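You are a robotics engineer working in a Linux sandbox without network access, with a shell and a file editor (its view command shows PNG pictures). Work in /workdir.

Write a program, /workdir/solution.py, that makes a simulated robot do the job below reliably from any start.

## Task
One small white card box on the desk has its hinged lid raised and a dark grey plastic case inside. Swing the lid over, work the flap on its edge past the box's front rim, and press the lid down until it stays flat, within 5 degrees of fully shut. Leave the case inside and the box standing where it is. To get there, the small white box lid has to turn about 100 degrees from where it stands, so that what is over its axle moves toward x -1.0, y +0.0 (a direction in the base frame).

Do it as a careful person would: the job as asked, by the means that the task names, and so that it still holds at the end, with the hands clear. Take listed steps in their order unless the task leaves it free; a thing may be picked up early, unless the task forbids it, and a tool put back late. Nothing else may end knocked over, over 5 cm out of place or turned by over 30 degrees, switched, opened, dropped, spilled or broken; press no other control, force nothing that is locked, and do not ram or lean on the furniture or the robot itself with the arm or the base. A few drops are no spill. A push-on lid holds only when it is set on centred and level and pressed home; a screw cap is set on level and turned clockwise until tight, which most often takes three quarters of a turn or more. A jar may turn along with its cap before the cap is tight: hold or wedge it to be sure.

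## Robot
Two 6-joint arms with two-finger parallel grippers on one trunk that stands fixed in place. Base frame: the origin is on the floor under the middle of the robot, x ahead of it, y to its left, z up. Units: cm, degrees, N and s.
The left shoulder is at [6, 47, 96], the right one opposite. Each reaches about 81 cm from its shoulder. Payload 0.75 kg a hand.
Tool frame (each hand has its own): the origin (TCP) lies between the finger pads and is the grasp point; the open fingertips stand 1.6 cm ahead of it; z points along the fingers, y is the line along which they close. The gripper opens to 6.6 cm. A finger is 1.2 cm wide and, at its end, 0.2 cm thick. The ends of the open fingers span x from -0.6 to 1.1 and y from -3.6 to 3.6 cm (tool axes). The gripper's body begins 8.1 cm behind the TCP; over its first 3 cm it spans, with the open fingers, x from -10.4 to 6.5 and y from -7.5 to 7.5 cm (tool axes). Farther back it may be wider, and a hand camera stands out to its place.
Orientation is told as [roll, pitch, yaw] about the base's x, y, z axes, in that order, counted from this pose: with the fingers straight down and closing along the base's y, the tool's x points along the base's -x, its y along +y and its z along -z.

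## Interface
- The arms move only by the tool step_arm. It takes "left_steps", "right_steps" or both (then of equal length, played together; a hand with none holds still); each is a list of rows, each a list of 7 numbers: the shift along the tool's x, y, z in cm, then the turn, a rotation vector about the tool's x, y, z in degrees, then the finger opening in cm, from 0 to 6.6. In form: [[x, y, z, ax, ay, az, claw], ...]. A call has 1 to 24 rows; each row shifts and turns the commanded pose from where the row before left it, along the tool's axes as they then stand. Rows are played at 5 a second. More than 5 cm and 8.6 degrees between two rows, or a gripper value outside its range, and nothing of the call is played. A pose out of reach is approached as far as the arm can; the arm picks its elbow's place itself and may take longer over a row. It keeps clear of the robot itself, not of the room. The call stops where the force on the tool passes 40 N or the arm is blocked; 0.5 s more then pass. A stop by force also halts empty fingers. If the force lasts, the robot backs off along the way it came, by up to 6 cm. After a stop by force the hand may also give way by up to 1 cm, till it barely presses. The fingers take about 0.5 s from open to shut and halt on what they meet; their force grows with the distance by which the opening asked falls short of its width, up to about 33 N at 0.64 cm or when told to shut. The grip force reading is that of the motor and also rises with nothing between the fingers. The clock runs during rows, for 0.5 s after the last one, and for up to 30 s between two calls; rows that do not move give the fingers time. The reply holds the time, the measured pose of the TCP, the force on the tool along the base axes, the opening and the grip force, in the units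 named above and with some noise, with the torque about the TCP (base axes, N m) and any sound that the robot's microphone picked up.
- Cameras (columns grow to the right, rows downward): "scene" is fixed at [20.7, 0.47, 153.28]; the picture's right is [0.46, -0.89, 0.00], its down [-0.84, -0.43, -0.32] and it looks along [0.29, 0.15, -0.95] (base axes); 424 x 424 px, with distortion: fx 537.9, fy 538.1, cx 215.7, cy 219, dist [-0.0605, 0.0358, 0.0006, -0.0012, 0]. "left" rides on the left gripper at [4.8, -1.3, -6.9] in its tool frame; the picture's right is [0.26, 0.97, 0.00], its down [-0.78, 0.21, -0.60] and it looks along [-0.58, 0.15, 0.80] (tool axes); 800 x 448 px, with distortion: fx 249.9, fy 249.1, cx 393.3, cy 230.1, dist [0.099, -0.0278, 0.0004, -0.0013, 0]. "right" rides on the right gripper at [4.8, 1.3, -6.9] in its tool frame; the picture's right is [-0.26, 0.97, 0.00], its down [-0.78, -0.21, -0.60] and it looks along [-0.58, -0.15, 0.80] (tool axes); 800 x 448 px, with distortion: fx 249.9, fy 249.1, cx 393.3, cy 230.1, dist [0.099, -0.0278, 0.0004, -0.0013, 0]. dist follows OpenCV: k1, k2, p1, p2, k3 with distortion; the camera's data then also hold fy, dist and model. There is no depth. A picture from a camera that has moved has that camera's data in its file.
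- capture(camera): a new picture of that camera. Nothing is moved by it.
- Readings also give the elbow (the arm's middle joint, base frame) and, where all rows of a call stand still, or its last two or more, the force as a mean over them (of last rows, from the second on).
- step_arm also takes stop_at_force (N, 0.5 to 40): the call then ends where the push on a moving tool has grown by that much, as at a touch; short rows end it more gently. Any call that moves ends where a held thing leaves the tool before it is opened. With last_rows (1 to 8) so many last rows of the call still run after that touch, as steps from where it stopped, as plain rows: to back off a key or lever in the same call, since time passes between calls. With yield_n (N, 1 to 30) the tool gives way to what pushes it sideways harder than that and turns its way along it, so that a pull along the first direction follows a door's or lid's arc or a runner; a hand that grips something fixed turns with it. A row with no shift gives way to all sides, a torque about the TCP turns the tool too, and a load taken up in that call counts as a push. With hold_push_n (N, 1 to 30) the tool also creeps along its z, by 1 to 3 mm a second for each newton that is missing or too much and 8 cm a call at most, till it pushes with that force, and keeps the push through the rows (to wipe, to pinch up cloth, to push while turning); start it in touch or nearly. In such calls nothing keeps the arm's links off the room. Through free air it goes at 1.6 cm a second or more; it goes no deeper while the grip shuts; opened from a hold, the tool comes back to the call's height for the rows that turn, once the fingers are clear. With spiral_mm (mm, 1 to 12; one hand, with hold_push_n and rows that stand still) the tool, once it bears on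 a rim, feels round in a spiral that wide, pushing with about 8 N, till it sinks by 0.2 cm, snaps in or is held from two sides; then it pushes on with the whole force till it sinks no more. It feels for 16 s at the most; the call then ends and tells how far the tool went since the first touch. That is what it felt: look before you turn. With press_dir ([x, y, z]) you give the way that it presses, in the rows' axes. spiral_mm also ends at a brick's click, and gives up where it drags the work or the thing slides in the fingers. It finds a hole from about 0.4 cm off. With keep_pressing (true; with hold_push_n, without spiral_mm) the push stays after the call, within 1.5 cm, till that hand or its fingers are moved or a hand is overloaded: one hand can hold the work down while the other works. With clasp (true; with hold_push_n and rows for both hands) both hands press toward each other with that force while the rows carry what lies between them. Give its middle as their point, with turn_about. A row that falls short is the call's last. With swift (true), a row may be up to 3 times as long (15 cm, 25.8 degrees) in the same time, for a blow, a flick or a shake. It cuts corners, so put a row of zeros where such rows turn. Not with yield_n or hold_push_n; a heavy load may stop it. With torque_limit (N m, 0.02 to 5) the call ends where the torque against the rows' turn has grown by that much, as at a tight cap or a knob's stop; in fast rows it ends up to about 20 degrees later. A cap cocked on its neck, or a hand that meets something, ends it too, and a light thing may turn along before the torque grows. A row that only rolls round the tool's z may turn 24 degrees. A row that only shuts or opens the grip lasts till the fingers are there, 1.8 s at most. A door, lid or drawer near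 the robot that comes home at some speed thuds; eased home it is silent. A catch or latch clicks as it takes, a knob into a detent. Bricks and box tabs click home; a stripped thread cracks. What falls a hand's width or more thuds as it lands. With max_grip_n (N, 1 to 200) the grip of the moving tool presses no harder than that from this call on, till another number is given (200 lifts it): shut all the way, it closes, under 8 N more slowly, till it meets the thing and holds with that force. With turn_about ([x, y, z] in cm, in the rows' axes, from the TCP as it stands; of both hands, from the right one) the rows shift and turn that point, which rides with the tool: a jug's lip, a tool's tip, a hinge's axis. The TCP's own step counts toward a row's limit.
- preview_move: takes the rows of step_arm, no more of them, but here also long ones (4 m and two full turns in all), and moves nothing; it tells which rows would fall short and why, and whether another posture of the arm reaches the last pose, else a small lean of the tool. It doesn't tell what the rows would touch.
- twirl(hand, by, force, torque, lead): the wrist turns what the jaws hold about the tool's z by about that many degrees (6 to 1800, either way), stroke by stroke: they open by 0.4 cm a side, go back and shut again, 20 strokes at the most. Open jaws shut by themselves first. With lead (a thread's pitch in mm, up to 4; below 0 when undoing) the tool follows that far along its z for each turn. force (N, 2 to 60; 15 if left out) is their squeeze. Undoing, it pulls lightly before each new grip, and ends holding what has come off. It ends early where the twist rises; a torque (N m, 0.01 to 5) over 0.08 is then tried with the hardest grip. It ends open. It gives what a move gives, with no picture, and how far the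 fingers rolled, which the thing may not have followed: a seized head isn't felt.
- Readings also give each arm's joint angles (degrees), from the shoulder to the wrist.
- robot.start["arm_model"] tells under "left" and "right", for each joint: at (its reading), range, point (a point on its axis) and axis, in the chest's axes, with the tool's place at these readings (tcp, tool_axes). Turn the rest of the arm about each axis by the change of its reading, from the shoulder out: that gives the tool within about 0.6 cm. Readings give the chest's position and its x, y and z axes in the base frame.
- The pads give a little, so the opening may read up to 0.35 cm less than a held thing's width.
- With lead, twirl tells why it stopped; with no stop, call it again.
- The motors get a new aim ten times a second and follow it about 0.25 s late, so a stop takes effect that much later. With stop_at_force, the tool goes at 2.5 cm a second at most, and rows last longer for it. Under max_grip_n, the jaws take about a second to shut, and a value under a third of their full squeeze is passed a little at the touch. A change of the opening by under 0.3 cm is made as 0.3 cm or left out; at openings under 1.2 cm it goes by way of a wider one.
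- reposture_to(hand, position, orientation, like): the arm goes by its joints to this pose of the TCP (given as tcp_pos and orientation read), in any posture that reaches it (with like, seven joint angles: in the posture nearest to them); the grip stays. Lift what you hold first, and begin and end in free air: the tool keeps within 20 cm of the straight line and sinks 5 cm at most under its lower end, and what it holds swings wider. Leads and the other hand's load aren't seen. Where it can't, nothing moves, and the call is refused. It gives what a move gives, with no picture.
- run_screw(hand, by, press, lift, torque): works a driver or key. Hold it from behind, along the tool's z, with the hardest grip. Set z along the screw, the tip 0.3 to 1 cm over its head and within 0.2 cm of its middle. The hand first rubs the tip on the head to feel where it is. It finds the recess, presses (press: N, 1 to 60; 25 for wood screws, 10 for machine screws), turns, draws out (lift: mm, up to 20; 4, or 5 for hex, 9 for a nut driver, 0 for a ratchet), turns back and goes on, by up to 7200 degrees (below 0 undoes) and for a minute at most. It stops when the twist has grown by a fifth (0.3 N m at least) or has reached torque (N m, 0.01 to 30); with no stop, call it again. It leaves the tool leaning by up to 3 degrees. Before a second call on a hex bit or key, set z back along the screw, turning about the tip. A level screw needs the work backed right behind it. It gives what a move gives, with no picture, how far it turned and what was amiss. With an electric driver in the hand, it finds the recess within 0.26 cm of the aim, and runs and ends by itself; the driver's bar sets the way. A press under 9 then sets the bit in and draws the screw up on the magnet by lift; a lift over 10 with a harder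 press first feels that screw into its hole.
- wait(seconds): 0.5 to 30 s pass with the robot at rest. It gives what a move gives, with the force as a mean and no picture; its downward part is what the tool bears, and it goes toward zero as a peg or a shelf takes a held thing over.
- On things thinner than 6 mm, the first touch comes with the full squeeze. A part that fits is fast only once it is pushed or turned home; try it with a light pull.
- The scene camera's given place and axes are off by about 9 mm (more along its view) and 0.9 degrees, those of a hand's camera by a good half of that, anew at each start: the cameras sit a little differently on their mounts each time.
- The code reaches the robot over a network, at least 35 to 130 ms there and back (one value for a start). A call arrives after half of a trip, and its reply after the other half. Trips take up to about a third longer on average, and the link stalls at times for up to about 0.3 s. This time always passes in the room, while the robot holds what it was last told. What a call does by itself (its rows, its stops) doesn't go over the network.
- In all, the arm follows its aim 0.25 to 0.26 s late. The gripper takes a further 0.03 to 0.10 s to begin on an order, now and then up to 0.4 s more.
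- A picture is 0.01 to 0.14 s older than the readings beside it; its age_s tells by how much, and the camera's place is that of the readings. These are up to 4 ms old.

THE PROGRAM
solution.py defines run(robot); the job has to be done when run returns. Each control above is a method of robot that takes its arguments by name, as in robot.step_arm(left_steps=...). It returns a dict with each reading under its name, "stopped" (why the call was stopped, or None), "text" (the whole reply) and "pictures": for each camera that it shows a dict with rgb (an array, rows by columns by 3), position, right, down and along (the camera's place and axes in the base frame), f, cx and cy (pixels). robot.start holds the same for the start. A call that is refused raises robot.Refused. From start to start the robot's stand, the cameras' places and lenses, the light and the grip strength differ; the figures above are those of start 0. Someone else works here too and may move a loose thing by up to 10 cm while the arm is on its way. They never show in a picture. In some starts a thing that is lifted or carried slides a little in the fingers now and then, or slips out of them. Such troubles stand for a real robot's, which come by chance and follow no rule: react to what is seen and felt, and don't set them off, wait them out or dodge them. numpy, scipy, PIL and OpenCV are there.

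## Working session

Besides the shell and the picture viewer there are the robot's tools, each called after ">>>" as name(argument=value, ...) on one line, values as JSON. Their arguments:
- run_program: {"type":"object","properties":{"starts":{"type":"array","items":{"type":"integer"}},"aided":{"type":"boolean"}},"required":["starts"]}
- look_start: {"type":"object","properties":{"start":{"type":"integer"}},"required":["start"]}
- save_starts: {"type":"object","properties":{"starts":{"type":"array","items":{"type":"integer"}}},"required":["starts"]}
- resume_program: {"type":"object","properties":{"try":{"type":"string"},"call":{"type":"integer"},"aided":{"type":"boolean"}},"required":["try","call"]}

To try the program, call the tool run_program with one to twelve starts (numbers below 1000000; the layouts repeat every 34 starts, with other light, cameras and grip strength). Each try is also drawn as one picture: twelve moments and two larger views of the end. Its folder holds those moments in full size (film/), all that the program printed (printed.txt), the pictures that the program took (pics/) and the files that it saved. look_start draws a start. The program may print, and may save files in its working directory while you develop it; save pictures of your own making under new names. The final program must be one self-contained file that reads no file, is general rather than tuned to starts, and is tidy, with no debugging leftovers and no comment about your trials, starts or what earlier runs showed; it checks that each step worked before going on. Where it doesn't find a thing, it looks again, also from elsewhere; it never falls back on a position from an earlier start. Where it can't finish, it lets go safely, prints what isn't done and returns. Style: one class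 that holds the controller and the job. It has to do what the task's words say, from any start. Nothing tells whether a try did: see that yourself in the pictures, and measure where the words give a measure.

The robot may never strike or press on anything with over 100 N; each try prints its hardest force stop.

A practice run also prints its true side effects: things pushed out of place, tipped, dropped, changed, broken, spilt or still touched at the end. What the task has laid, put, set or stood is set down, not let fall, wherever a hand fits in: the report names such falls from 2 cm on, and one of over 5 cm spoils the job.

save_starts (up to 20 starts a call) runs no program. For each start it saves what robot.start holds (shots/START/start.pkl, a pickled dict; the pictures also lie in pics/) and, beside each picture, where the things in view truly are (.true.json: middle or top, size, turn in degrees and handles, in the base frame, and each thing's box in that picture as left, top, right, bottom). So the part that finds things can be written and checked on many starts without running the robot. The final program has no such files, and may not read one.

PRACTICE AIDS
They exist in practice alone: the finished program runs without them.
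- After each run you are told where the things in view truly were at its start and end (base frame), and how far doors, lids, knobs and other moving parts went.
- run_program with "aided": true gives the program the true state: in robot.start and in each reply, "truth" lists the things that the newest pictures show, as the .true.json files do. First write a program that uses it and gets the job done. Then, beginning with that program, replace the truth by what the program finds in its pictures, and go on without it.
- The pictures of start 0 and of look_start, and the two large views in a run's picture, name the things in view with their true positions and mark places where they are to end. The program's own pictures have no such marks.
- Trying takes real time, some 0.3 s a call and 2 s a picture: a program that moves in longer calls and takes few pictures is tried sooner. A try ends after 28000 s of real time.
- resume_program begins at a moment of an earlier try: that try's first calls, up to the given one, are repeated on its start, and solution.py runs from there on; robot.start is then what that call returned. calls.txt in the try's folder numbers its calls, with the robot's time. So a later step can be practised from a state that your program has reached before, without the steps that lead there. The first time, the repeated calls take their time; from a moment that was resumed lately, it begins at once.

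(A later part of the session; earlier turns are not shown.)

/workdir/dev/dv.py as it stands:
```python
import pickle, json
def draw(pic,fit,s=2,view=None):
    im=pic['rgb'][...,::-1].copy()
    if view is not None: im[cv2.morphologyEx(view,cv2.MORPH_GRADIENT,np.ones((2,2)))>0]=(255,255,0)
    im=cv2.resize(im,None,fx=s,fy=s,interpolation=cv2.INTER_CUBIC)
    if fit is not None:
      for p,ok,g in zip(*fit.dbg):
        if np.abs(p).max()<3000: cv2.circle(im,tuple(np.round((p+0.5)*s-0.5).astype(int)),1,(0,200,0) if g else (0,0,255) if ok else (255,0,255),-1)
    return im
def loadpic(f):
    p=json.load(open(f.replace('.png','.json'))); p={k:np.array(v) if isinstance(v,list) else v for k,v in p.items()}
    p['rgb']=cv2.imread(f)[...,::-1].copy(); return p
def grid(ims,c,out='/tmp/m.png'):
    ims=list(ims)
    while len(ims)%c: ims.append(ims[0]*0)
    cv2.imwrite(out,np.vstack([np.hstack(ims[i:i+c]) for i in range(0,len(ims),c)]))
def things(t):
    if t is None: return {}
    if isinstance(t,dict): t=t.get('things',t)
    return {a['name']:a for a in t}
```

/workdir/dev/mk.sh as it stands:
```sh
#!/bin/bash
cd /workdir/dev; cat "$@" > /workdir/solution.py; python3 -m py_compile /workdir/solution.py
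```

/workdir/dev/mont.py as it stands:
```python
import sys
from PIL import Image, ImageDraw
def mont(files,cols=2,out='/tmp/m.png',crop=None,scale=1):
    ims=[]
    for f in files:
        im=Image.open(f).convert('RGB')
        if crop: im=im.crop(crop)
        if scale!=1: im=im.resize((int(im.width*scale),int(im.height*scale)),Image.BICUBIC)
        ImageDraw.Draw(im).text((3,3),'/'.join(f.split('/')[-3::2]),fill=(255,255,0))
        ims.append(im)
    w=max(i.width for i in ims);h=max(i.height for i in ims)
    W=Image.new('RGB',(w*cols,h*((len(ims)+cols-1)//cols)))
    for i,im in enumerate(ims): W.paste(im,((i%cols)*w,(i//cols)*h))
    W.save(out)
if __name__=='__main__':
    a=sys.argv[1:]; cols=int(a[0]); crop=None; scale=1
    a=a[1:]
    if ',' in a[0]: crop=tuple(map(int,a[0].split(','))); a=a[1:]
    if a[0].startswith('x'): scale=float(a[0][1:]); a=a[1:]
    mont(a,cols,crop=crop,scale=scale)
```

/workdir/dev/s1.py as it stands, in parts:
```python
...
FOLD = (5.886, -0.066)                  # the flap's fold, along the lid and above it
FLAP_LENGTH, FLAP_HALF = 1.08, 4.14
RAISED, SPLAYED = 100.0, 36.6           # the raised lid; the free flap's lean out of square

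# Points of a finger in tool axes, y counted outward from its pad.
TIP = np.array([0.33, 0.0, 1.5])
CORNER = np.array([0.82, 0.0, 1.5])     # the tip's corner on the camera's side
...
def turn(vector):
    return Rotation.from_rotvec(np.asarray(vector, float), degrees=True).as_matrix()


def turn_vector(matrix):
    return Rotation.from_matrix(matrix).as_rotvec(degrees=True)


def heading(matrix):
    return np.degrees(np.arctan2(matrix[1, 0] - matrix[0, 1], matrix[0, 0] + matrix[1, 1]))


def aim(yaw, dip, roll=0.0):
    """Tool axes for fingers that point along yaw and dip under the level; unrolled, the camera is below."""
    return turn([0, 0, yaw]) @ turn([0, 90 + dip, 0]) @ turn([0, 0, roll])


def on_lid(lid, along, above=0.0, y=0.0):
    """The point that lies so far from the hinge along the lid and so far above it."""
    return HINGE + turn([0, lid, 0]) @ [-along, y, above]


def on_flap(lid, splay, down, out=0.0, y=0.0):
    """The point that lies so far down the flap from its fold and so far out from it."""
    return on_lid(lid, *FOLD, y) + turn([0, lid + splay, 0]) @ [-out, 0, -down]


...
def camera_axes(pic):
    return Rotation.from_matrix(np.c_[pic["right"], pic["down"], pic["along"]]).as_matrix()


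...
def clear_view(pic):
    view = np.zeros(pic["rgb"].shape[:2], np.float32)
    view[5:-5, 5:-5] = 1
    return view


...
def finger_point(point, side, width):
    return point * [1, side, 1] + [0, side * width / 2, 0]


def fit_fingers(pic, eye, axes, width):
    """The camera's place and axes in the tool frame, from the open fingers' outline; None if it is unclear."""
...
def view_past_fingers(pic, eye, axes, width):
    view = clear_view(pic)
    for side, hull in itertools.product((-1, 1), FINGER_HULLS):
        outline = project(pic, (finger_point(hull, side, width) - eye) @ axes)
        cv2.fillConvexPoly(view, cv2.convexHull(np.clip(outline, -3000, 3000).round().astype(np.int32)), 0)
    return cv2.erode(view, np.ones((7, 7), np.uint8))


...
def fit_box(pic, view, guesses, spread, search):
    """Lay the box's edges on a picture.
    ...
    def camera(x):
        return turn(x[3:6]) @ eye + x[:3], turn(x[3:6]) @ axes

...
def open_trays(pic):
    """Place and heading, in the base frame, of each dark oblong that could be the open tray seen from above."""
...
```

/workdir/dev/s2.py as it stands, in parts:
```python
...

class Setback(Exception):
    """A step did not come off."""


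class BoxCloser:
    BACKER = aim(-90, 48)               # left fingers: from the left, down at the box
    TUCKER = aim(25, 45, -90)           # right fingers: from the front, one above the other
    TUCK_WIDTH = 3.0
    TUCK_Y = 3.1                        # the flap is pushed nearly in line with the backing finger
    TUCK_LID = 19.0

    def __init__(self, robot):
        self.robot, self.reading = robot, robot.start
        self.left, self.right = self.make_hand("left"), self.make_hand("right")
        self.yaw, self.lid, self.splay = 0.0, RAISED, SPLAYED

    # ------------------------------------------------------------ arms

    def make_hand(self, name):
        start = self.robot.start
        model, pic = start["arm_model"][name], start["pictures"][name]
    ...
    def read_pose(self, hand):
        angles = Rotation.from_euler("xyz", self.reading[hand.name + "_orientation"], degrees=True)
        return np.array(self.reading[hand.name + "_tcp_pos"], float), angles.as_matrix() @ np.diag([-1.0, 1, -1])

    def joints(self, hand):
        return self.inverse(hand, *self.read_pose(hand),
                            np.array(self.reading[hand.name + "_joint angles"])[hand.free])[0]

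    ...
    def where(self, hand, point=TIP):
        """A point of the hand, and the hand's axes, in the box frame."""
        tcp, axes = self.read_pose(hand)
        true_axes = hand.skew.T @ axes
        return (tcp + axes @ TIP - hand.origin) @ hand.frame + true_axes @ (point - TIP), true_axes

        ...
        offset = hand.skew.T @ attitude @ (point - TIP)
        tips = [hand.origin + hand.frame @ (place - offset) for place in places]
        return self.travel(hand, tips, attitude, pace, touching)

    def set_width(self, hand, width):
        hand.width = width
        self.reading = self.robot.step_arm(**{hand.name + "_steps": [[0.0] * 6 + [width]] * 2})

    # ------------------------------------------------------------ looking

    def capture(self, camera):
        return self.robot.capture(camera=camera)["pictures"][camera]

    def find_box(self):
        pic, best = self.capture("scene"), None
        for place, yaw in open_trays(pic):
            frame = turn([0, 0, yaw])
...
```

```bash
cd /workdir && cat runs/014*/printed.txt | cut -c1-230 | sed -n 10,112p | sed -e 's/skew \[[^]]*\]//' -e 's/ F \[[^]]*\]//'
```

```text
t=15.6 l -> [5.  8.  6.5] err [-0.16 -0.04 -0.13]  
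  look#5 l ok  lid 99.7 splay 35 [124  21   0] [147  21   0] tip [4.84 8.02 6.35] d [ 0.01  0.06 -0.02]  TRUE [45.4, 1.0, 71.9] -90.0 lid 99.6 splay 36.6
t=17.7 l -> [6.3 3.  7.7] err [ 0.01  0.05 -0.19]  
t=22.1 l -> [-0.96  3.    5.88] err [ 0.03  0.09 -0.36]  
  look#6 r ok  lid 34.1 splay 35 [174  65  44] [178  71  45] tip [-8.71 -4.97  8.  ] d [ 0.   -0.04  0.04]  TRUE [45.4, 1.0, 71.9] -90.0 lid 33.5 splay 36.8
  look#7 l ok  lid 33.1 splay 37 [96 27 38] [98 28 38] tip [-0.84  2.61  5.84] d [ 0.08 -0.12 -0.01]  TRUE [45.4, 1.0, 71.9] -90.0 lid 33.3 splay 36.8
t=24.1 l -> [-1.34  2.97  4.54] err [ 0.16 -0.05  0.22]  
  look#8 r ok  lid 24.7 splay 35 [166  52  43] [168  59  45] tip [-8.72 -4.97  7.97] d [-0.01  0.01 -0.01]  TRUE [45.4, 1.0, 71.9] -90.0 lid 24.2 splay 36.9
t=25.2 l -> [-1.35  2.92  4.36] err [ 0.01 -0.02  0.13]  
  look#9 r ok  lid 20.7 splay 37 [162  52  43] [164  58  44] tip [-8.73 -4.97  7.96] d [-0.01  0.01  0.01]  TRUE [45.4, 1.0, 71.9] -90.0 lid 20.4 splay 36.9
t=26.1 l -> [-1.38  2.9   4.37] err [ 0.08 -0.04  0.08]  
  look#10 r ok  lid 20.2 splay 37 [157  48  40] [163  58  44] tip [-8.72 -4.99  7.94] d [ 0.02 -0.02 -0.01]  TRUE [45.4, 1.0, 71.9] -90.0 lid 20.0 splay 36.9
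  look#11 l ok  lid 19.8 splay 37 [89 27 41] [91 27 41] tip [-1.24  2.5   4.78] d [0.06 0.01 0.01]  TRUE [45.4, 1.0, 71.9] -90.0 lid 20.0 splay 36.9
t=28.6 l -> [4.4 6.  1.5] err [-0.09 -0.03 -0.08]  
  look#12 r ok  lid 19.6 splay 37 [158  54  44] [163  58  44] tip [-8.7  -4.93  7.88] d [ 0.03  0.07 -0.07]  TRUE [45.4, 1.0, 71.9] -90.0 lid 19.4 splay 36.9
  look#13 l ok  lid 20.1 splay 40 [68 16  5] [111  28  25] tip [4.31 6.   1.39] d [-0.01  0.04 -0.03]  TRUE [45.4, 1.0, 71.9] -90.0 lid 19.4 splay 36.9
t=30.5 l -> [4.3 3.7 1.6] err [ 0.07 -0.05  0.04]  
  look#14 l ok  lid 21.8 splay 35 [78 20  2] [115  54  17] tip [4.36 3.57 1.63] d [-0.   -0.08 -0.01]  TRUE [45.4, 1.0, 71.9] -90.0 lid 19.4 splay 36.9
t=31.6 l -> [3.9 3.7 1.6] err [-0.06  0.08 -0.58]  
  look#15 l ok  lid 19.6 splay 41 [70 31  1] [108  32  24] tip [3.94 3.77 1.03] d [ 0.1  -0.    0.01]  TRUE [45.3, 1.0, 71.9] -89.0 lid 19.4 splay 36.9
  look#16 r ok  lid 19.7 splay 36 [159  54  42] [163  58  44] tip [-8.72 -4.86  7.88] d [-0.01  0.08  0.03]  TRUE [45.3, 1.0, 71.9] -89.0 lid 19.4 splay 36.9
t=35.3 r -> [-5.5  0.5  5.5] err [ 0.04 -0.08 -0.06]  
  look#17 r ok  lid 19.7 splay 36 [74 30 35] [76 31 36] tip [-4.7   1.32  6.48] d [ 0.01  0.   -0.02]  TRUE [45.3, 1.0, 71.9] -89.0 lid 19.4 splay 36.9
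t=36.8 r -> [-4.09  3.1   4.51] err [ 0.13 -0.15 -0.06]  
  look#18 r ok  lid 19.7 splay 35 [56 31 26] [57 31 26] tip [-3.12  3.98  5.43] d [ 0.09  0.13 -0.07]  TRUE [45.3, 1.0, 71.9] -89.0 lid 19.4 splay 36.9
  look#19 l ok  lid 19.6 splay 42 [69 26  2] [111  33  23] tip [3.92 3.77 1.15] d [0.03 0.   0.03]  TRUE [45.3, 1.0, 71.9] -89.0 lid 19.4 splay 36.9
t=38.3 r -> [-3.2   2.8   4.36] err [ 0.01 -0.02 -0.05]  
  look#20 l ok  lid 19.5 splay 42 [70 30  3] [111  33  23] tip [3.92 3.77 1.18] d [ 0.01  0.01 -0.01]  TRUE [45.3, 1.0, 71.9] -89.0 lid 19.4 splay 36.9
  look#21 r ok  lid 19.7 splay 35 [50 31 21] [53 31 21] tip [-2.47  3.69  5.32] d [-0.03  0.03 -0.04]  TRUE [45.3, 1.0, 71.9] -89.0 lid 19.4 splay 36.9
    P [-3.22  2.8   4.26] down 0.82 out 0.20
t=39.9 r -> [-2.92  2.89  4.07] err [-0.    0.   -0.02]  
  look#22 l ok  lid 19.2 splay 38 [69 31  3] [111  34  23] tip [3.9  3.74 1.21] d [-0.02 -0.01 -0.01]  TRUE [45.3, 1.0, 71.9] -89.0 lid 19.2 splay 22.3
  look#23 r ok  lid 19.4 splay 20 [50 31 21] [52 31 21] tip [-2.18  3.78  5.14] d [-0.01 -0.01  0.03]  TRUE [45.3, 1.0, 71.9] -89.0 lid 19.1 splay 22.3
    P [-2.93  2.89  4.08] down 0.67 out 0.08
t=41.4 r -> [-2.72  2.95  3.9 ] err [-0.06  0.12  0.07]  
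  look#24 l ok  lid 18.8 splay 25 [68 23  4] [112  34  26] tip [3.9  3.74 1.25] d [-0.    0.02  0.  ]  TRUE [45.3, 1.1, 71.9] -89.0 lid 18.5 splay 6.4
  look#25 r ok  lid 18.9 splay 5 [49 31 21] [51 32 21] tip [-2.01  3.92  5.01] d [ 0.02 -0.04 -0.02]  TRUE [45.3, 1.1, 71.9] -89.0 lid 18.6 splay 6.1
    P [-2.76  3.02  3.95] down 0.62 out 0.05
t=43.0 r -> [-2.56  3.09  3.8 ] err [-0.1   0.2   0.05]  
  look#26 l ok  lid 14.8 splay 4 [68 43  1] [103  44  27] tip [3.9  3.72 1.26] d [-0.04 -0.05 -0.02]  TRUE [45.2, 1.2, 72.0] -91.0 lid 14.7 splay 4.1
  look#27 r ok  lid 15.0 splay 2 [46 29 19] [51 32 21] tip [-1.98  4.02  4.93] d [-0.08 -0.17  0.02]  TRUE [45.2, 1.2, 72.0] -91.0 lid 14.7 splay 4.0
    P [-2.7   3.09  3.87] down 0.27 out 0.05
t=44.9 r -> [-2.62  3.12  3.42] err [-0.16  0.05 -0.09]  
  look#28 l ok  lid 9.8 splay 0 [60 53  2] [70 53  4] tip [3.88 3.72 1.28] d [-0.05 -0.02 -0.03]  TRUE [45.3, 1.2, 72.0] -91.0 lid 9.9 splay 1.9
  look#29 r ok  lid 9.8 splay 1 [28 30 21] [28 33 21] tip [-2.07  4.11  4.31] d [-0.01  0.02 -0.07]  TRUE [45.3, 1.2, 72.0] -91.0 lid 9.9 splay 1.9
    P [-2.79  3.18  3.26] down 0.35 out 0.05
t=46.0 r -> [-2.7   3.21  3.26] err [-0.08  0.04 -0.02]  
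  look#30 l ok  lid 9.7 splay -0 [50 53  2] [71 53  4] tip [3.89 3.73 1.29] d [-0.01  0.02 -0.02]  TRUE [45.3, 1.2, 72.0] -91.0 lid 9.8 splay 1.7
  look#31 r ok  lid 9.7 splay 1 [28 32 20] [28 33 21] tip [-2.08  4.14  4.29] d [-0.02 -0.04 -0.01]  TRUE [45.3, 1.2, 72.0] -92.0 lid 9.8 splay 1.7
    P [-2.8   3.21  3.23] down 0.36 out 0.05
t=47.6 r -> [-2.71  3.23  3.  ] err [-0.06  0.03 -0.03]  
  look#32 l ok  lid 9.7 splay -1 [53 52  3] [71 53  4] tip [3.9  3.79 1.32] d [0.01 0.07 0.01]  TRUE [45.3, 1.2, 72.0] -92.0 lid 9.8 splay -5.1
  look#33 r ok  lid 9.8 splay -6 [43 33 21] [46 33 21] tip [-2.07  4.18  3.97] d [-0.02 -0.01 -0.06]  TRUE [45.3, 1.2, 72.0] -92.0 lid 9.8 splay -5.2
    P [-2.79  3.25  2.91] down 0.68 out 0.07
t=49.1 r -> [-2.66  3.29  2.75] err [-0.05  0.06  0.01]  
  look#34 l ok  lid 9.4 splay -8 [43 55  4] [71 56  4] tip [3.89 3.86 1.36] d [-0.01  0.08  0.01]  TRUE [45.3, 1.2, 72.0] -92.0 lid 9.5 splay -9.1
  look#35 r ok  lid 9.4 splay -10 [41 31  3] [44 33  3] tip [-2.04  4.24  3.85] d [-0.04 -0.04  0.02]  TRUE [45.3, 1.2, 72.0] -92.0 lid 9.5 splay -9.2
    P [-2.75  3.31  2.79] down 0.76 out 0.03
t=50.4 r -> [-2.65  3.34  2.75] err [-0.06  0.05 -0.04]  
  look#36 l ok  lid 9.2 splay -9 [60 56  4] [73 56  4] tip [3.86 3.78 1.46] d [-0.05 -0.04  0.07]  TRUE [45.3, 1.2, 72.0] -92.0 lid 9.2 splay -9.6
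  look#37 r ok  lid 9.3 splay -10 [39 33  3] [47 34  3] tip [-2.03  4.36  3.81] d [-0.03  0.04  0.05]  TRUE [45.3, 1.2, 72.0] -92.0 lid 9.2 splay -9.6
    P [-2.74  3.43  2.75] down 0.79 out 0.01
t=52.3 r -> [-3.54  3.43  3.15] err [-0.04 -0.24 -0.65]  
  look#38 l ok  lid 9.1 splay -7 [65 35  2] [73 57  4] tip [3.88 3.77 1.5 ] d [ 0.02 -0.    0.  ]  TRUE [45.3, 1.2, 71.9] -92.0 lid 9.1 splay -5.1
  look#39 r ok  lid 9.2 splay -4 [30 32  3] [34 32  3] tip [-2.86  4.09  3.55] d [ 0.01 -0.04 -0.  ]  TRUE [45.3, 1.2, 71.9] -92.0 lid 9.1 splay -5.1
    P [-3.57  3.15  2.5 ] down 1.06 out 0.83
t=54.2 r -> [-4.5  0.   5. ] err [ 0.09 -0.05 -0.16]  
  look#40 l ok  lid 9.1 splay -6 [70 32  2] [73 57  4] tip [3.88 3.76 1.54] d [0.01 0.   0.  ]  TRUE [45.3, 1.2, 71.9] -92.0 lid 9.1 splay -5.1
  look#41 r ok  lid 9.2 splay -2 [38 16  2] [39 33  3] tip [-3.49  0.93  5.85] d [ 0.21  0.05 -0.04]  TRUE [45.3, 1.2, 71.9] -92.0 lid 9.1 splay -5.1
    P [-4.2   0.    4.79] down -1.19 out 1.57
t=55.5 r -> [-2.3  0.   4.5] err [-0.01 -0.11 -0.  ]  
  look#42 l ok  lid 9.2 splay -6 [70 54  2] [73 58  4] tip [3.88 3.74 1.57] d [ 0.   -0.01 -0.01]  TRUE [45.3, 1.2, 71.9] -92.0 lid 9.1 splay -5.1
  look#43 r ok  lid 9.2 splay -6 [49 34  0] [53 34  0] tip [-1.63  0.73  5.67] d [-0.03 -0.08  0.11]  TRUE [45.3, 1.2, 71.9] -92.0 lid 9.1 splay -5.1
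    P [-2.34 -0.19  4.6 ] down -1.09 out -0.30
t=57.8 r -> [-2.3  0.   3.3] err [ 0.04  0.08 -0.03]  
  look#44 l ok  lid 3.5 splay -7 [61 48  1] [64 60  1] tip [3.89 3.75 1.63] d [-0.01  0.05  0.01]  TRUE [45.3, 1.2, 71.9] -92.0 lid 3.5 splay -2.8
  look#45 r ok  lid 3.6 splay -6 [30 50  0] [31 57  0] tip [-1.59  0.93  4.38] d [-0.03 -0.08  0.05]  TRUE [45.3, 1.2, 71.9] -92.0 lid 3.5 splay -2.7
    P [-2.29 -0.    3.32] down -0.34 out -0.47
t=59.3 r -> [-2.3  0.   3.1] err [-0.01  0.22  0.07]  
  look#46 l ok  lid 1.9 splay -6 [52 45  1] [54 56  1] tip [3.89 3.76 1.67] d [-0.01  0.02  0.01]  TRUE [45.3, 1.2, 71.9] -92.0 lid 1.6 splay -1.3
  look#47 r ok  lid 1.9 splay -6 [30 29  0] [30 29  0] tip [-1.6   1.13  4.3 ] d [ 0.01 -0.02  0.07]  TRUE [45.3, 1.2, 71.9] -92.0 lid 1.6 splay -1.3
    P [-2.3   0.2   3.24] down -0.42 out -0.49
t=60.6 r -> [-2.3  0.   2.9] err [-0.05  0.09  0.07]  ['heard: thud']
  look#48 l ok  lid 0.2 splay -6 [45 39  0] [47 49  0] tip [3.9  3.79 1.7 ] d [0.01 0.04 0.02]  TRUE [45.3, 1.2, 71.9] -92.0 lid -0.0 splay 0.2
  look#49 r ok  lid 0.2 splay -6 [31 28  0] [31 29  0] tip [-1.69  1.    4.  ] d [-0.04 -0.02 -0.03]  TRUE [45.3, 1.2, 71.9] -92.0 lid -0.0 splay 0.2
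    P [-2.39  0.07  2.94] down -0.29 out -0.40
t=61.9 r -> [-2.3  0.   2.7] err [0.03 0.13 0.25]  
  look#50 l ok  lid 0.2 splay -6 [45 38  0] [47 49  0] tip [3.81 3.74 1.73] d [-0.1  -0.04  0.02]  TRUE [45.4, 1.2, 71.9] -92.0 lid -0.0 splay 0.2
  look#51 r ok  lid 0.2 splay -6 [31 24  0] [31 29  0] tip [-1.66  1.03  4.  ] d [-0.09 -0.03 -0.01]  TRUE [45.4, 1.2, 71.9] -92.0 lid -0.0 splay 0.2
    P [-2.36  0.1   2.93] down -0.28 out -0.43
t=63.4 r -> [-2.3  0.   2.5] err [0.08 0.26 0.42]  
  look#52 l ok  lid 0.1 splay -6 [45 37  0] [47 49  0] tip [3.8  3.73 1.76] d [-0.01 -0.02 -0.01]  TRUE [45.4, 1.2, 71.9] -92.0 lid -0.0 splay 0.2
  look#53 r ok  lid 0.2 splay -6 [30 28  0] [30 29  0] tip [-1.53  1.15  4.  ] d [-0.01 -0.04  0.01]  TRUE [45.4, 1.2, 71.9] -92.0 lid -0.0 splay 0.2
    P [-2.22  0.23  2.93] down -0.27 out -0.56
t=65.1 r -> [-2.6  0.   4. ] err [ 0.1  -0.06 -0.03]  
  look#54 l ok  lid 0.3 splay -6 [46 49  0] [48 49  0] tip [3.87 3.76 1.79] d [0.06 0.02 0.01]  TRUE [45.3, 1.2, 71.9] -92.0 lid -0.0 splay 0.2
  look#55 r ok  lid 0.3 splay -6 [31 28  0] [31 29  0] tip [-1.79  0.88  5.06] d [0.01 0.01 0.03]  TRUE [45.3, 1.2, 71.9] -92.0 lid -0.0 splay 0.2
    P [-2.49 -0.05  4.  ] down -1.35 out -0.41
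t=67.2 r -> [-8.  -3.5  7. ] err [0.06 0.   0.3 ]  
  look#56 r ok  lid -0.0 splay 37 [89 29  2] [90 29  2] tip [-7.74 -3.64  7.19] d [ 0.2  -0.15 -0.11]  TRUE [45.3, 1.2, 71.9] -92.0 lid -0.0 splay 0.2
t=70.3 l -> [-2  8  5] err [0.11 0.05 0.07]  
  look#57 l ok  lid -0.0 splay -6 [89  0  0] [92  0  0] tip [-2.12  7.78  4.96] d [-0.23 -0.27 -0.11]  TRUE [45.3, 1.2, 71.9] -92.0 lid -0.0 splay 0.2
  look#58 l ok  lid -0.0 splay -6 [90  0  0] [92  0  0] tip [-2.18  7.72  5.05] d [0.03 0.   0.01]  TRUE [45.3, 1.2, 71.9] -92.0 lid -0.0 splay 0.2
```

```bash
cd /workdir && R=runs/014_start2; python3 dev/mont.py 2 x0.5 $R/fit_004.jpg $R/fit_014.jpg $R/fit_026.jpg $R/fit_039.jpg $R/fit_056.jpg $R/fit_057.jpg
```

```text
(no output)
```

View /tmp/m.png

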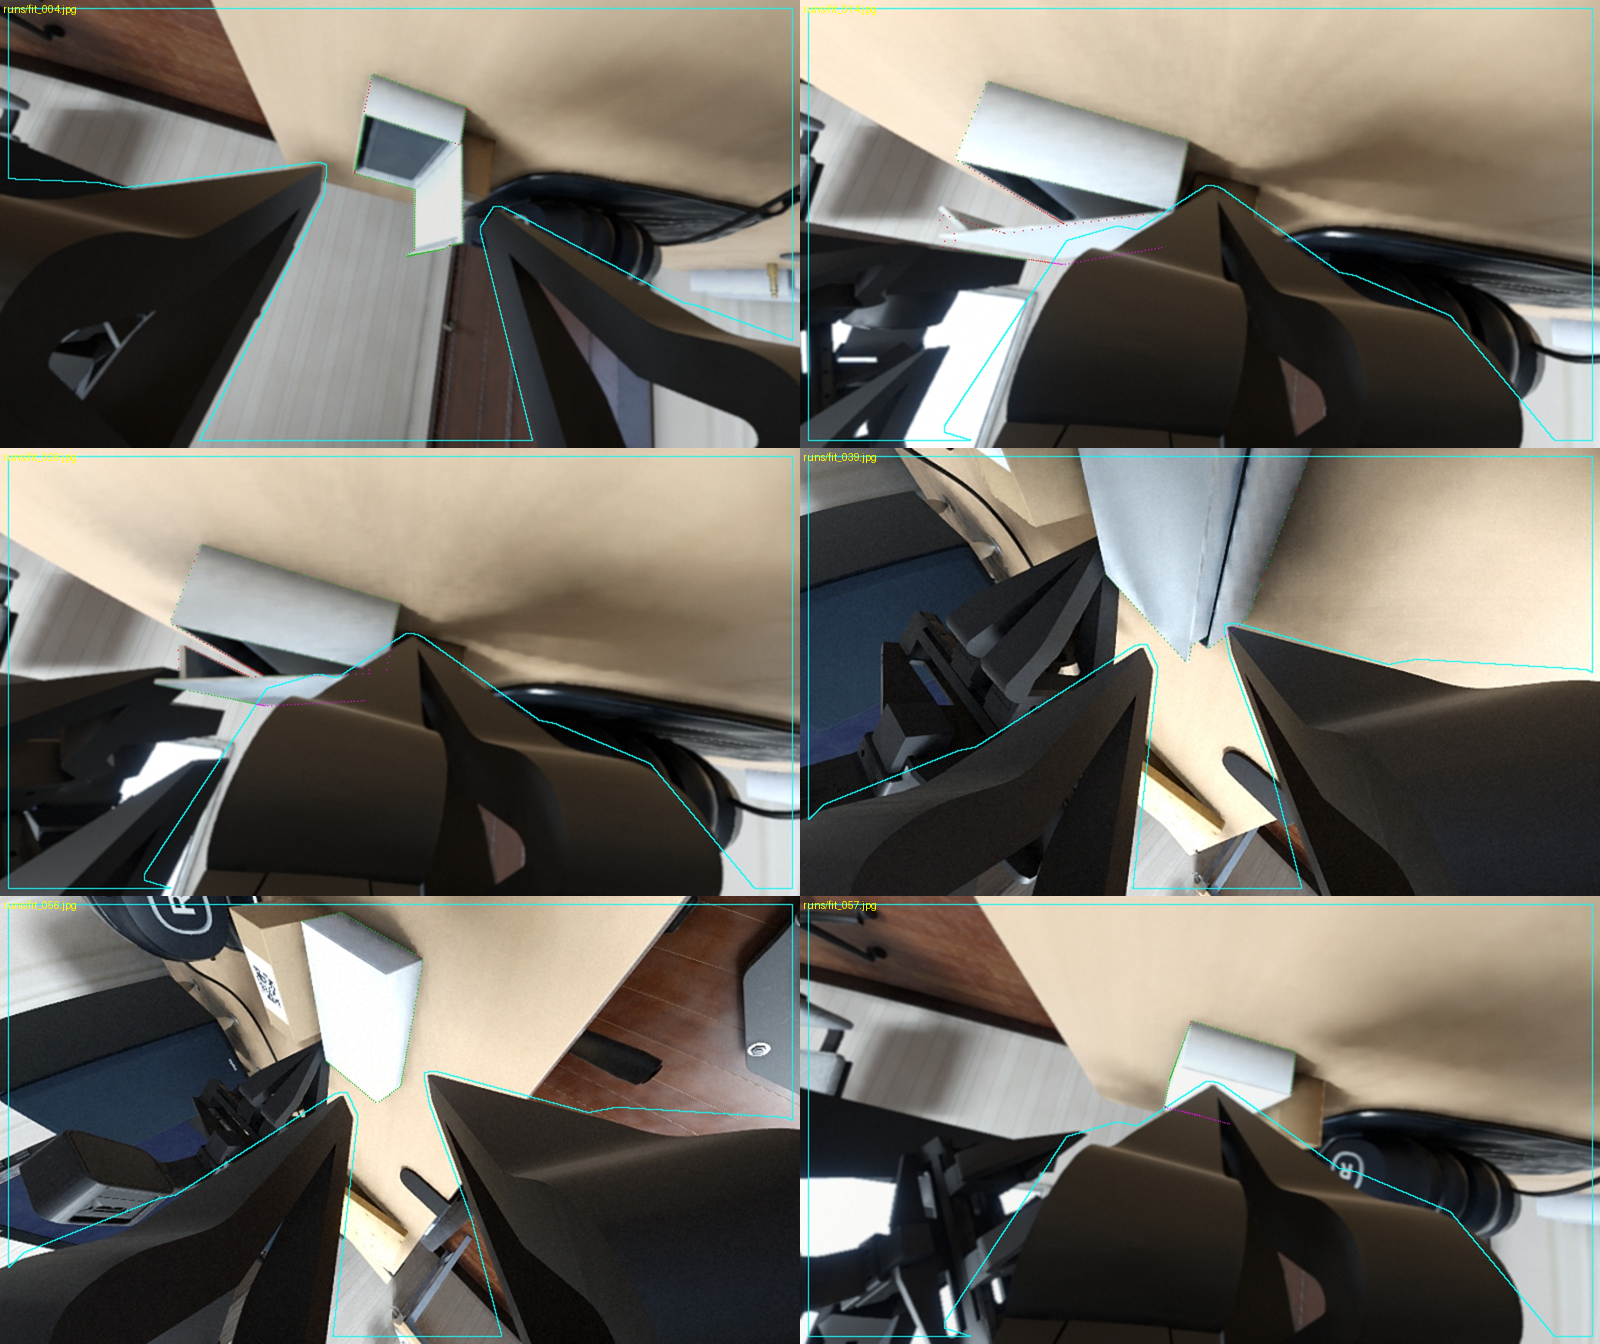

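```bash
cd /workdir/dev && cp s2.py s2_old.py && python3 - <<'EOF'
s=open('s2.py').read()
head=s[:s.index("    # ------------------------------------------------------------ looking")]
head=head.replace('''class Setback(Exception):
    """A step did not come off."""


class BoxCloser:
''','''class BoxCloser:
    """Both arms, what they know of the box, and the job. A step that fails raises RuntimeError."""

''').replace("Setback(","RuntimeError(")
head=head.replace('''    TUCK_LID = 19.0
''','''    TUCK_LID = 19.0
    NAIL = finger_point(CORNER, 1, TUCK_WIDTH)      # the corner of the lower right finger that works the flap
    LIDS = (0, 4, 9, 14, 19, 25, 33, 42, 52, 63, 75, 87, 100, 112)
''')
head=head.replace('''        self.yaw, self.lid, self.splay = 0.0, RAISED, SPLAYED
''','''        self.left.post, self.left.stance = np.array([-1.0, 10, 7]), self.BACKER
        self.right.post, self.right.stance = np.array([-8, -3.5, 7]), self.TUCKER
        self.left.perch, self.left.gaze = np.array([-3.0, 16, 12]), aim(-80, 66)
        self.right.perch, self.right.gaze = np.array([-9.0, -3, 12]), aim(25, 66, -90)
        self.place, self.yaw, self.lid, self.splay = None, 0.0, RAISED, SPLAYED
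''')
tail='''    def withdraw(self, hand):
        """Draw a hand back along its fingers and take it to where it started."""
        tcp, axes = self.read_pose(hand)
        home, attitude = hand.home
        if np.linalg.norm(tcp - home) > 3:
            self.travel(hand, [tcp + axes @ (TIP - [0, 0, 5])], axes, 1)
            self.travel(hand, [home + attitude @ TIP], attitude, 3)
        self.set_width(hand, OPEN)

    # ------------------------------------------------------------ looking

    def capture(self, camera):
        return self.robot.capture(camera=camera)["pictures"][camera]

    def find_box(self):
        """Place the box roughly from the scene camera. Tells whether it was seen."""
        pic, best = self.capture("scene"), None
        for place, yaw in open_trays(pic):
            frame = turn([0, 0, yaw])
            fit = SimpleNamespace(eye=(pic["position"] - place) @ frame, axes=frame.T @ camera_axes(pic))
            for _ in range(2):
                fit = fit_box(pic, clear_view(pic), [(fit.eye, fit.axes, RAISED, SPLAYED)],
                              [2, 2, 4, 1, 1, 5, 8, 1], 8)
            fit.share = fit.hits.sum() / max(fit.shown.sum(), 200)
            if fit.share > 0.6 and (best is None or fit.share > best.share):
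                best = fit
        if best is None:
            return False
        frame = camera_axes(pic) @ best.axes.T
        self.place, self.yaw = pic["position"] - frame @ best.eye, heading(frame)
        for hand in (self.left, self.right):
            hand.origin, hand.frame = self.place, turn([0, 0, self.yaw])
            hand.skew = hand.frame
        return True

    def calibrate(self, hand):
        """Find how the camera sits to the open fingers. They stay dark while the desk passes behind them."""
        lightest = self.robot.start["pictures"][hand.name]["rgb"]
        for shift in ([0, 0, 0], [-3, 3, 0], [-3, -3, 2], [2, 4, 2], [0, -5, 3]):
            self.move(hand, hand.perch + shift, axes=hand.gaze, pace=3)
            pic = self.capture(hand.name)
            lightest = np.maximum(lightest, pic["rgb"])
            mount = fit_fingers({**pic, "rgb": lightest}, hand.eye, hand.camera,
                                self.reading[hand.name + "_gripper_width"])
            if mount:
                (hand.eye, hand.camera), hand.calibrated = mount, True
                return
        raise RuntimeError(f"the {hand.name} camera does not show its fingertips clearly")

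    def glance(self, hand, lids=None, splays=None, afresh=False):
        """Measure where the hand is from the box, and how lid and flap stand. Tells whether the box showed."""
        pic, width = self.capture(hand.name), self.reading[hand.name + "_gripper_width"]
        eye, axes = self.where(hand, hand.eye)
        axes, view = axes @ hand.camera, view_past_fingers(pic, hand.eye, hand.camera, width)
        states = list(itertools.product(lids or [self.lid], splays or [self.splay]))
        if afresh:
            guesses = [(eye * scale, turn(eye / np.linalg.norm(eye) * roll) @ axes, *state)
                       for scale in (0.9, 1, 1.1) for roll in (-5, 0, 5) for state in states]
            fit = self.fit(pic, view, guesses, [3, 3, 3, 8, 8, 8, 4, 3], 80)
            fit = self.fit(pic, view, [(fit.eye, fit.axes, fit.lid, fit.splay)], [1, 1, 1, 4, 4, 4, 4, 3], 10)
        else:
            fit = self.fit(pic, view, [(eye, axes, *state) for state in states],
                           [0.4, 0.4, 0.4, 0.5, 0.5, 2, 3, 5], 16)
        if fit.hits[0] < 20 or fit.hits.sum() < 0.5 * fit.shown.sum():
            return False
        true_axes = fit.axes @ hand.camera.T
        tcp, axes = self.read_pose(hand)
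        hand.skew = axes @ true_axes.T
        hand.frame = turn([0, 0, np.clip(self.yaw, heading(hand.skew) - 7, heading(hand.skew) + 7)])
        hand.origin = tcp + axes @ TIP - hand.frame @ (fit.eye - true_axes @ (hand.eye - TIP))
        if hand is self.right or splays:
            self.lid, self.splay = fit.lid, fit.splay
        return True

    fit = staticmethod(fit_box)

    def look(self, hand, lids=None, splays=None):
        if not (self.glance(hand, lids, splays) or self.glance(hand, lids, splays)):
            raise RuntimeError(f"the {hand.name} camera lost sight of the box")

    # ------------------------------------------------------------ the job

    def take_posts(self):
        """Bring both hands up to the box and let each measure it."""
        if not self.find_box() and self.place is None:
            raise RuntimeError("the box was not found")
        for hand in (self.right, self.left):
            if hand.calibrated:
                self.move(hand, hand.perch, axes=hand.gaze, pace=3)
            else:
                self.calibrate(hand)
        self.find_box()
        for hand in (self.right, self.left):
            self.move(hand, hand.post, axes=hand.stance, pace=2)
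            if not (self.glance(hand, afresh=True) or self.glance(hand, self.LIDS, afresh=True)):
                raise RuntimeError(f"the {hand.name} camera does not show the box where it was")

    def survey(self):
        """From the posts: the right camera reads the lid, the left one sees whether the flap sticks out."""
        self.look(self.right, self.LIDS)
        lid = self.lid
        self.look(self.left, splays=[SPLAYED, TUCKED] if lid < RIM_LID else [SPLAYED])
        self.lid = lid

    def swing_lid(self):
        """Swing the lid over with the left fingertips, till the flap hangs a little above the rim."""
        hand, start = self.left, self.lid + 20
        self.move(hand, on_lid(start, 5.2, 0.3, 8), point=CORNER, axes=hand.stance, pace=2)
        self.look(hand)
        self.move(hand, on_lid(start, 5.6, 0.3, 6.5), on_lid(start, 5.6, 0.3, 3), point=CORNER)
        arc = [on_lid(lid, 5.2, 0.3, 3) for lid in np.arange(35, max(start - 5, 36), 5)[::-1]]
        self.move(hand, *arc, point=CORNER, pace=0.5)
        self.look(self.right, self.LIDS)
        for _ in range(6):
            if self.lid < self.TUCK_LID + 2:
                self.move(hand, self.where(hand)[0] + [0, 0.8, 1.5])
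                return
            goal = self.lid - 0.85 * (self.lid - self.TUCK_LID)
            self.move(hand, self.where(hand)[0] + on_lid(goal, 5.2) - on_lid(self.lid, 5.2), pace=0.25)
            self.look(self.right, list(np.arange(goal - 6, self.lid + 3, 3)))
        raise RuntimeError("the lid did not swing over")

    def lift_lid(self):
        """Raise a lid that has sunk with its flap outside, by a fingertip under the flap."""
        hand = self.right
        self.move(hand, [-5.5, 0.5, 4], point=self.NAIL)
        self.look(hand)
        under = on_flap(self.lid, SPLAYED, FLAP_LENGTH)[2] - 1
        self.move(hand, [-5, 0.5, under], [-4, 0.5, under], point=self.NAIL, pace=0.5)
        self.look(hand)
        self.move(hand, [-3.25, 0.5, under], [-3.2, 0.5, 3], [-3.05, 0.5, 4.1], point=self.NAIL, pace=0.2)
        self.move(hand, [-5, 0, 4.4], point=self.NAIL, pace=0.4)
        self.move(hand, hand.post)
        self.look(hand, self.LIDS)
        if self.lid < self.TUCK_LID - 4:
            raise RuntimeError("the lid did not come up again")

    def back_box(self):
        """Set the left fingertips against the box's back, at its left end."""
        hand = self.left
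        self.move(hand, [3, 6.5, 6.5], [4.4, 6.5, 4], [4.4, 6, 1.6], axes=hand.stance, pace=1.5)
        self.look(hand)
        self.move(hand, [4.3, 3.7, 1.7], pace=0.7)
        self.look(hand)
        self.move(hand, [3.92, 3.7, 1.7], pace=0.3)

    def push_flap(self, x, z, splays):
        """One short push with the lower right fingertip, and a look at what it did."""
        hand = self.right
        at = self.where(hand, self.NAIL)[0]
        self.move(hand, [x, at[1] + 0.3 * max(x - at[0], 0), z], point=self.NAIL, pace=0.1, touching=True)
        self.look(hand, [self.lid - drop for drop in (0, 1.5, 3, 4.5, 6)], splays)

    def tuck_flap(self):
        """Fold the flap past square and stroke it down behind the front rim."""
        hand = self.right
        self.move(hand, [-5.5, 0.5, 5.5], point=self.NAIL, axes=hand.stance)
        self.look(hand)
        for offset in ([-1, -0.4, 0.3], [-0.15, 0, 0.1]):
            self.move(hand, on_flap(self.lid, SPLAYED, 0.78, 0.06, self.TUCK_Y - 0.2) + offset,
                      point=self.NAIL, pace=0.5)
            self.look(hand)
        for splay in (20, 0):
            x, _, z = on_flap(self.lid, splay, 0.75, 0.02)
            self.push_flap(x, z, [splay, splay + 10, splay + 20])
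        x = -2.55
        while self.lid > 7 and z > 2.7:
            if z < 3.15 and self.lid > RIM_LID - 0.7 and self.splay > -9 and x < -2.35:
                x += 0.08
            else:
                z = max(z - 0.28, 2.7)
            self.push_flap(x, z, [-16, -8, 0, 8])
        self.move(hand, self.where(hand, self.NAIL)[0] + [-0.9, -0.4, 0.8], point=self.NAIL, pace=0.2)
        self.look(hand, splays=[TUCKED, SPLAYED])
        return self.lid < RIM_LID and self.splay < 15

    def press_lid(self):
        """Ease the lid down with the right fingertip."""
        hand = self.right
        self.move(hand, [-4, 1, 5], [-2.3, 0.5, 4.4], point=self.NAIL, axes=hand.stance)
        self.look(hand)
        self.move(hand, [-2.3, 0.5, 3.3], point=self.NAIL, pace=0.15, touching=True)
        for z in (3.05, 2.85, 2.7, 2.55):
            self.move(hand, [-2.3, 0.5, z], point=self.NAIL, pace=0.04, touching=True)
            self.look(hand, [0, 1.5, 3, 4.5])
            if self.lid < 0.7:
                break
        self.move(hand, [-2.6, 0.4, 4.2], point=self.NAIL, pace=0.3)

    def return_to_posts(self):
        self.move(self.right, self.right.post, pace=1.5)
        self.move(self.left, self.where(self.left)[0] + [0.4, 1, 1], [4, 8, 5], self.left.post, pace=1.5)
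        self.set_width(self.left, OPEN)

    def shut_box(self):
        self.take_posts()
        for attempt in itertools.count():
            self.survey()
            if self.lid < 2.5 and self.splay < 15:
                return
            if attempt == 4:
                raise RuntimeError("the lid does not stay shut with its flap inside")
            self.set_width(self.left, 0.0)
            self.set_width(self.right, self.TUCK_WIDTH)
            tucked = self.splay < 15
            if not tucked:
                if self.lid < self.TUCK_LID - 4:
                    self.lift_lid()
                if self.lid > self.TUCK_LID + 4:
                    self.swing_lid()
            self.back_box()
            if tucked or self.tuck_flap():
                self.press_lid()
            self.return_to_posts()

    def run(self):
        for _ in range(3):
            try:
                self.shut_box()
                trouble = None
            except (RuntimeError, self.robot.Refused) as error:
                trouble = error
                print(f"Drawing back: {error}.")
            for hand in (self.right, self.left):
                self.withdraw(hand)
            if trouble is None:
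                print(f"The box is shut: its flap is inside and its lid within {abs(self.lid):.1f} degrees of flat.")
                return
        print(f"Not done: the box is not known to be shut, as {trouble}.")
'''
open('s2.py','w').write(head+tail)
s=open('s1.py').read()
s=s.replace("""RAISED, SPLAYED = 100.0, 36.6           # the raised lid; the free flap's lean out of square
""","""RAISED, RIM_LID = 100.0, 10.0           # the lid when raised, and when the folded flap meets the rim
SPLAYED, TUCKED = 36.6, -3.0            # the flap's lean out of square when free, and when inside
OPEN = 6.6
""")
open('s1.py','w').write(s)
EOF
cat > dbg.py <<'EOF'


class Dbg(BoxCloser):
    n=0; T={}; SAVE=True
    def capture(self,camera):
        d=self.robot.capture(camera=camera); self.T=things(d.get('truth')); self.cam=camera
        return d['pictures'][camera]
    def fit(self,*a):
        f=fit_box(*a); self.n+=1; self.lastfit=f
        if self.SAVE:
            pickle.dump(({k:v for k,v in a[0].items()},a[1]>0.5,*a[2:],{k:v for k,v in self.T.items() if 'white' in k},self.cam,self.stage),open(f'fit_{self.n:03d}.pkl','wb'))
            cv2.imwrite(f'fit_{self.n:03d}.jpg',draw(a[0],f,1,a[1]))
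        return f
    def tell(self):
        T=self.T; b=T.get('small white box',{});l=T.get('small white box lid',{});f=T.get('small white box tuck flap',{})
        return f"TRUE {b.get('centre')} {b.get('yaw')} lid {l.get('now')} splay {-f.get('now',np.nan)}" if T else ''
    def out(self,*a):
        with open('log.txt','a') as f: print(*a,file=f)
    def find_box(self):
        r=super().find_box(); self.out('scene',r,None if self.place is None else self.place.round(1),round(self.yaw,1),self.tell()); return r
    def glance(self,hand,*a,**k):
        pt=self.NAIL if hand is self.right else TIP
        p0=self.where(hand,pt)[0]; r=super().glance(hand,*a,**k); f=self.lastfit; p=self.where(hand,pt)[0]
        d=(p-on_lid(f.lid,*FOLD,p[1]))@turn([0,f.lid+f.splay,0])
        self.out(f"  #{self.n} {hand.name[0]}",'ok ' if r else 'BAD',f"lid {f.lid:.1f} sp {f.splay:.0f}",f.hits.astype(int),f.shown.astype(int),'at',p.round(2),'d',(p-p0).round(2),'s %.2f o %.2f'%(-d[2],-d[0]) if abs(d[0])<1 and hand is self.right else '','skew',turn_vector(hand.skew).round(1),self.tell())
        return r
    def travel(self,hand,*a,**k):
        j0=self.joints(hand); up,dn=hand.lag_up.copy(),hand.lag_down.copy()
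        r=super().travel(hand,*a,**k)
        with open('joints.jsonl','a') as f: print(json.dumps(dict(h=hand.name,t=self.reading['t'],j0=j0.tolist(),j=self.joints(hand).tolist(),o=hand.order_joints.tolist(),up=up.tolist(),dn=dn.tolist(),stage=self.stage)),file=f)
        return r
    def move(self,hand,*places,point=TIP,**k):
        r=super().move(hand,*places,point=point,**k)
        snd=[l for l in self.reading['text'].split('\n') if any(w in l.lower() for w in('sound','heard','click','micro'))]
        self.out(f"t={self.reading['t']:.1f} {hand.name[0]} ->",np.round(places[-1],2),'err',(self.where(hand,point)[0]-places[-1]).round(2),self.reading['stopped'] or '',snd or '')
        return r
    stage=''
def _wrap(name):
    def f(self,*a,**k):
        self.stage=name; self.out('==',name); r=getattr(BoxCloser,name)(self,*a,**k)
        if name in('tuck_flap','survey'): print(name,r,f'lid {self.lid:.1f} sp {self.splay:.0f}',self.tell(),end='; ')
        return r
    setattr(Dbg,name,f)
for _n in 'take_posts survey swing_lid lift_lid back_box tuck_flap press_lid return_to_posts withdraw'.split(): _wrap(_n)
EOF
cat > x3.py <<'EOF'

def run(robot):
    Dbg(robot).run()
EOF
./mk.sh s1.py s2.py dv.py dbg.py x3.py
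```

```text
(no output)
```

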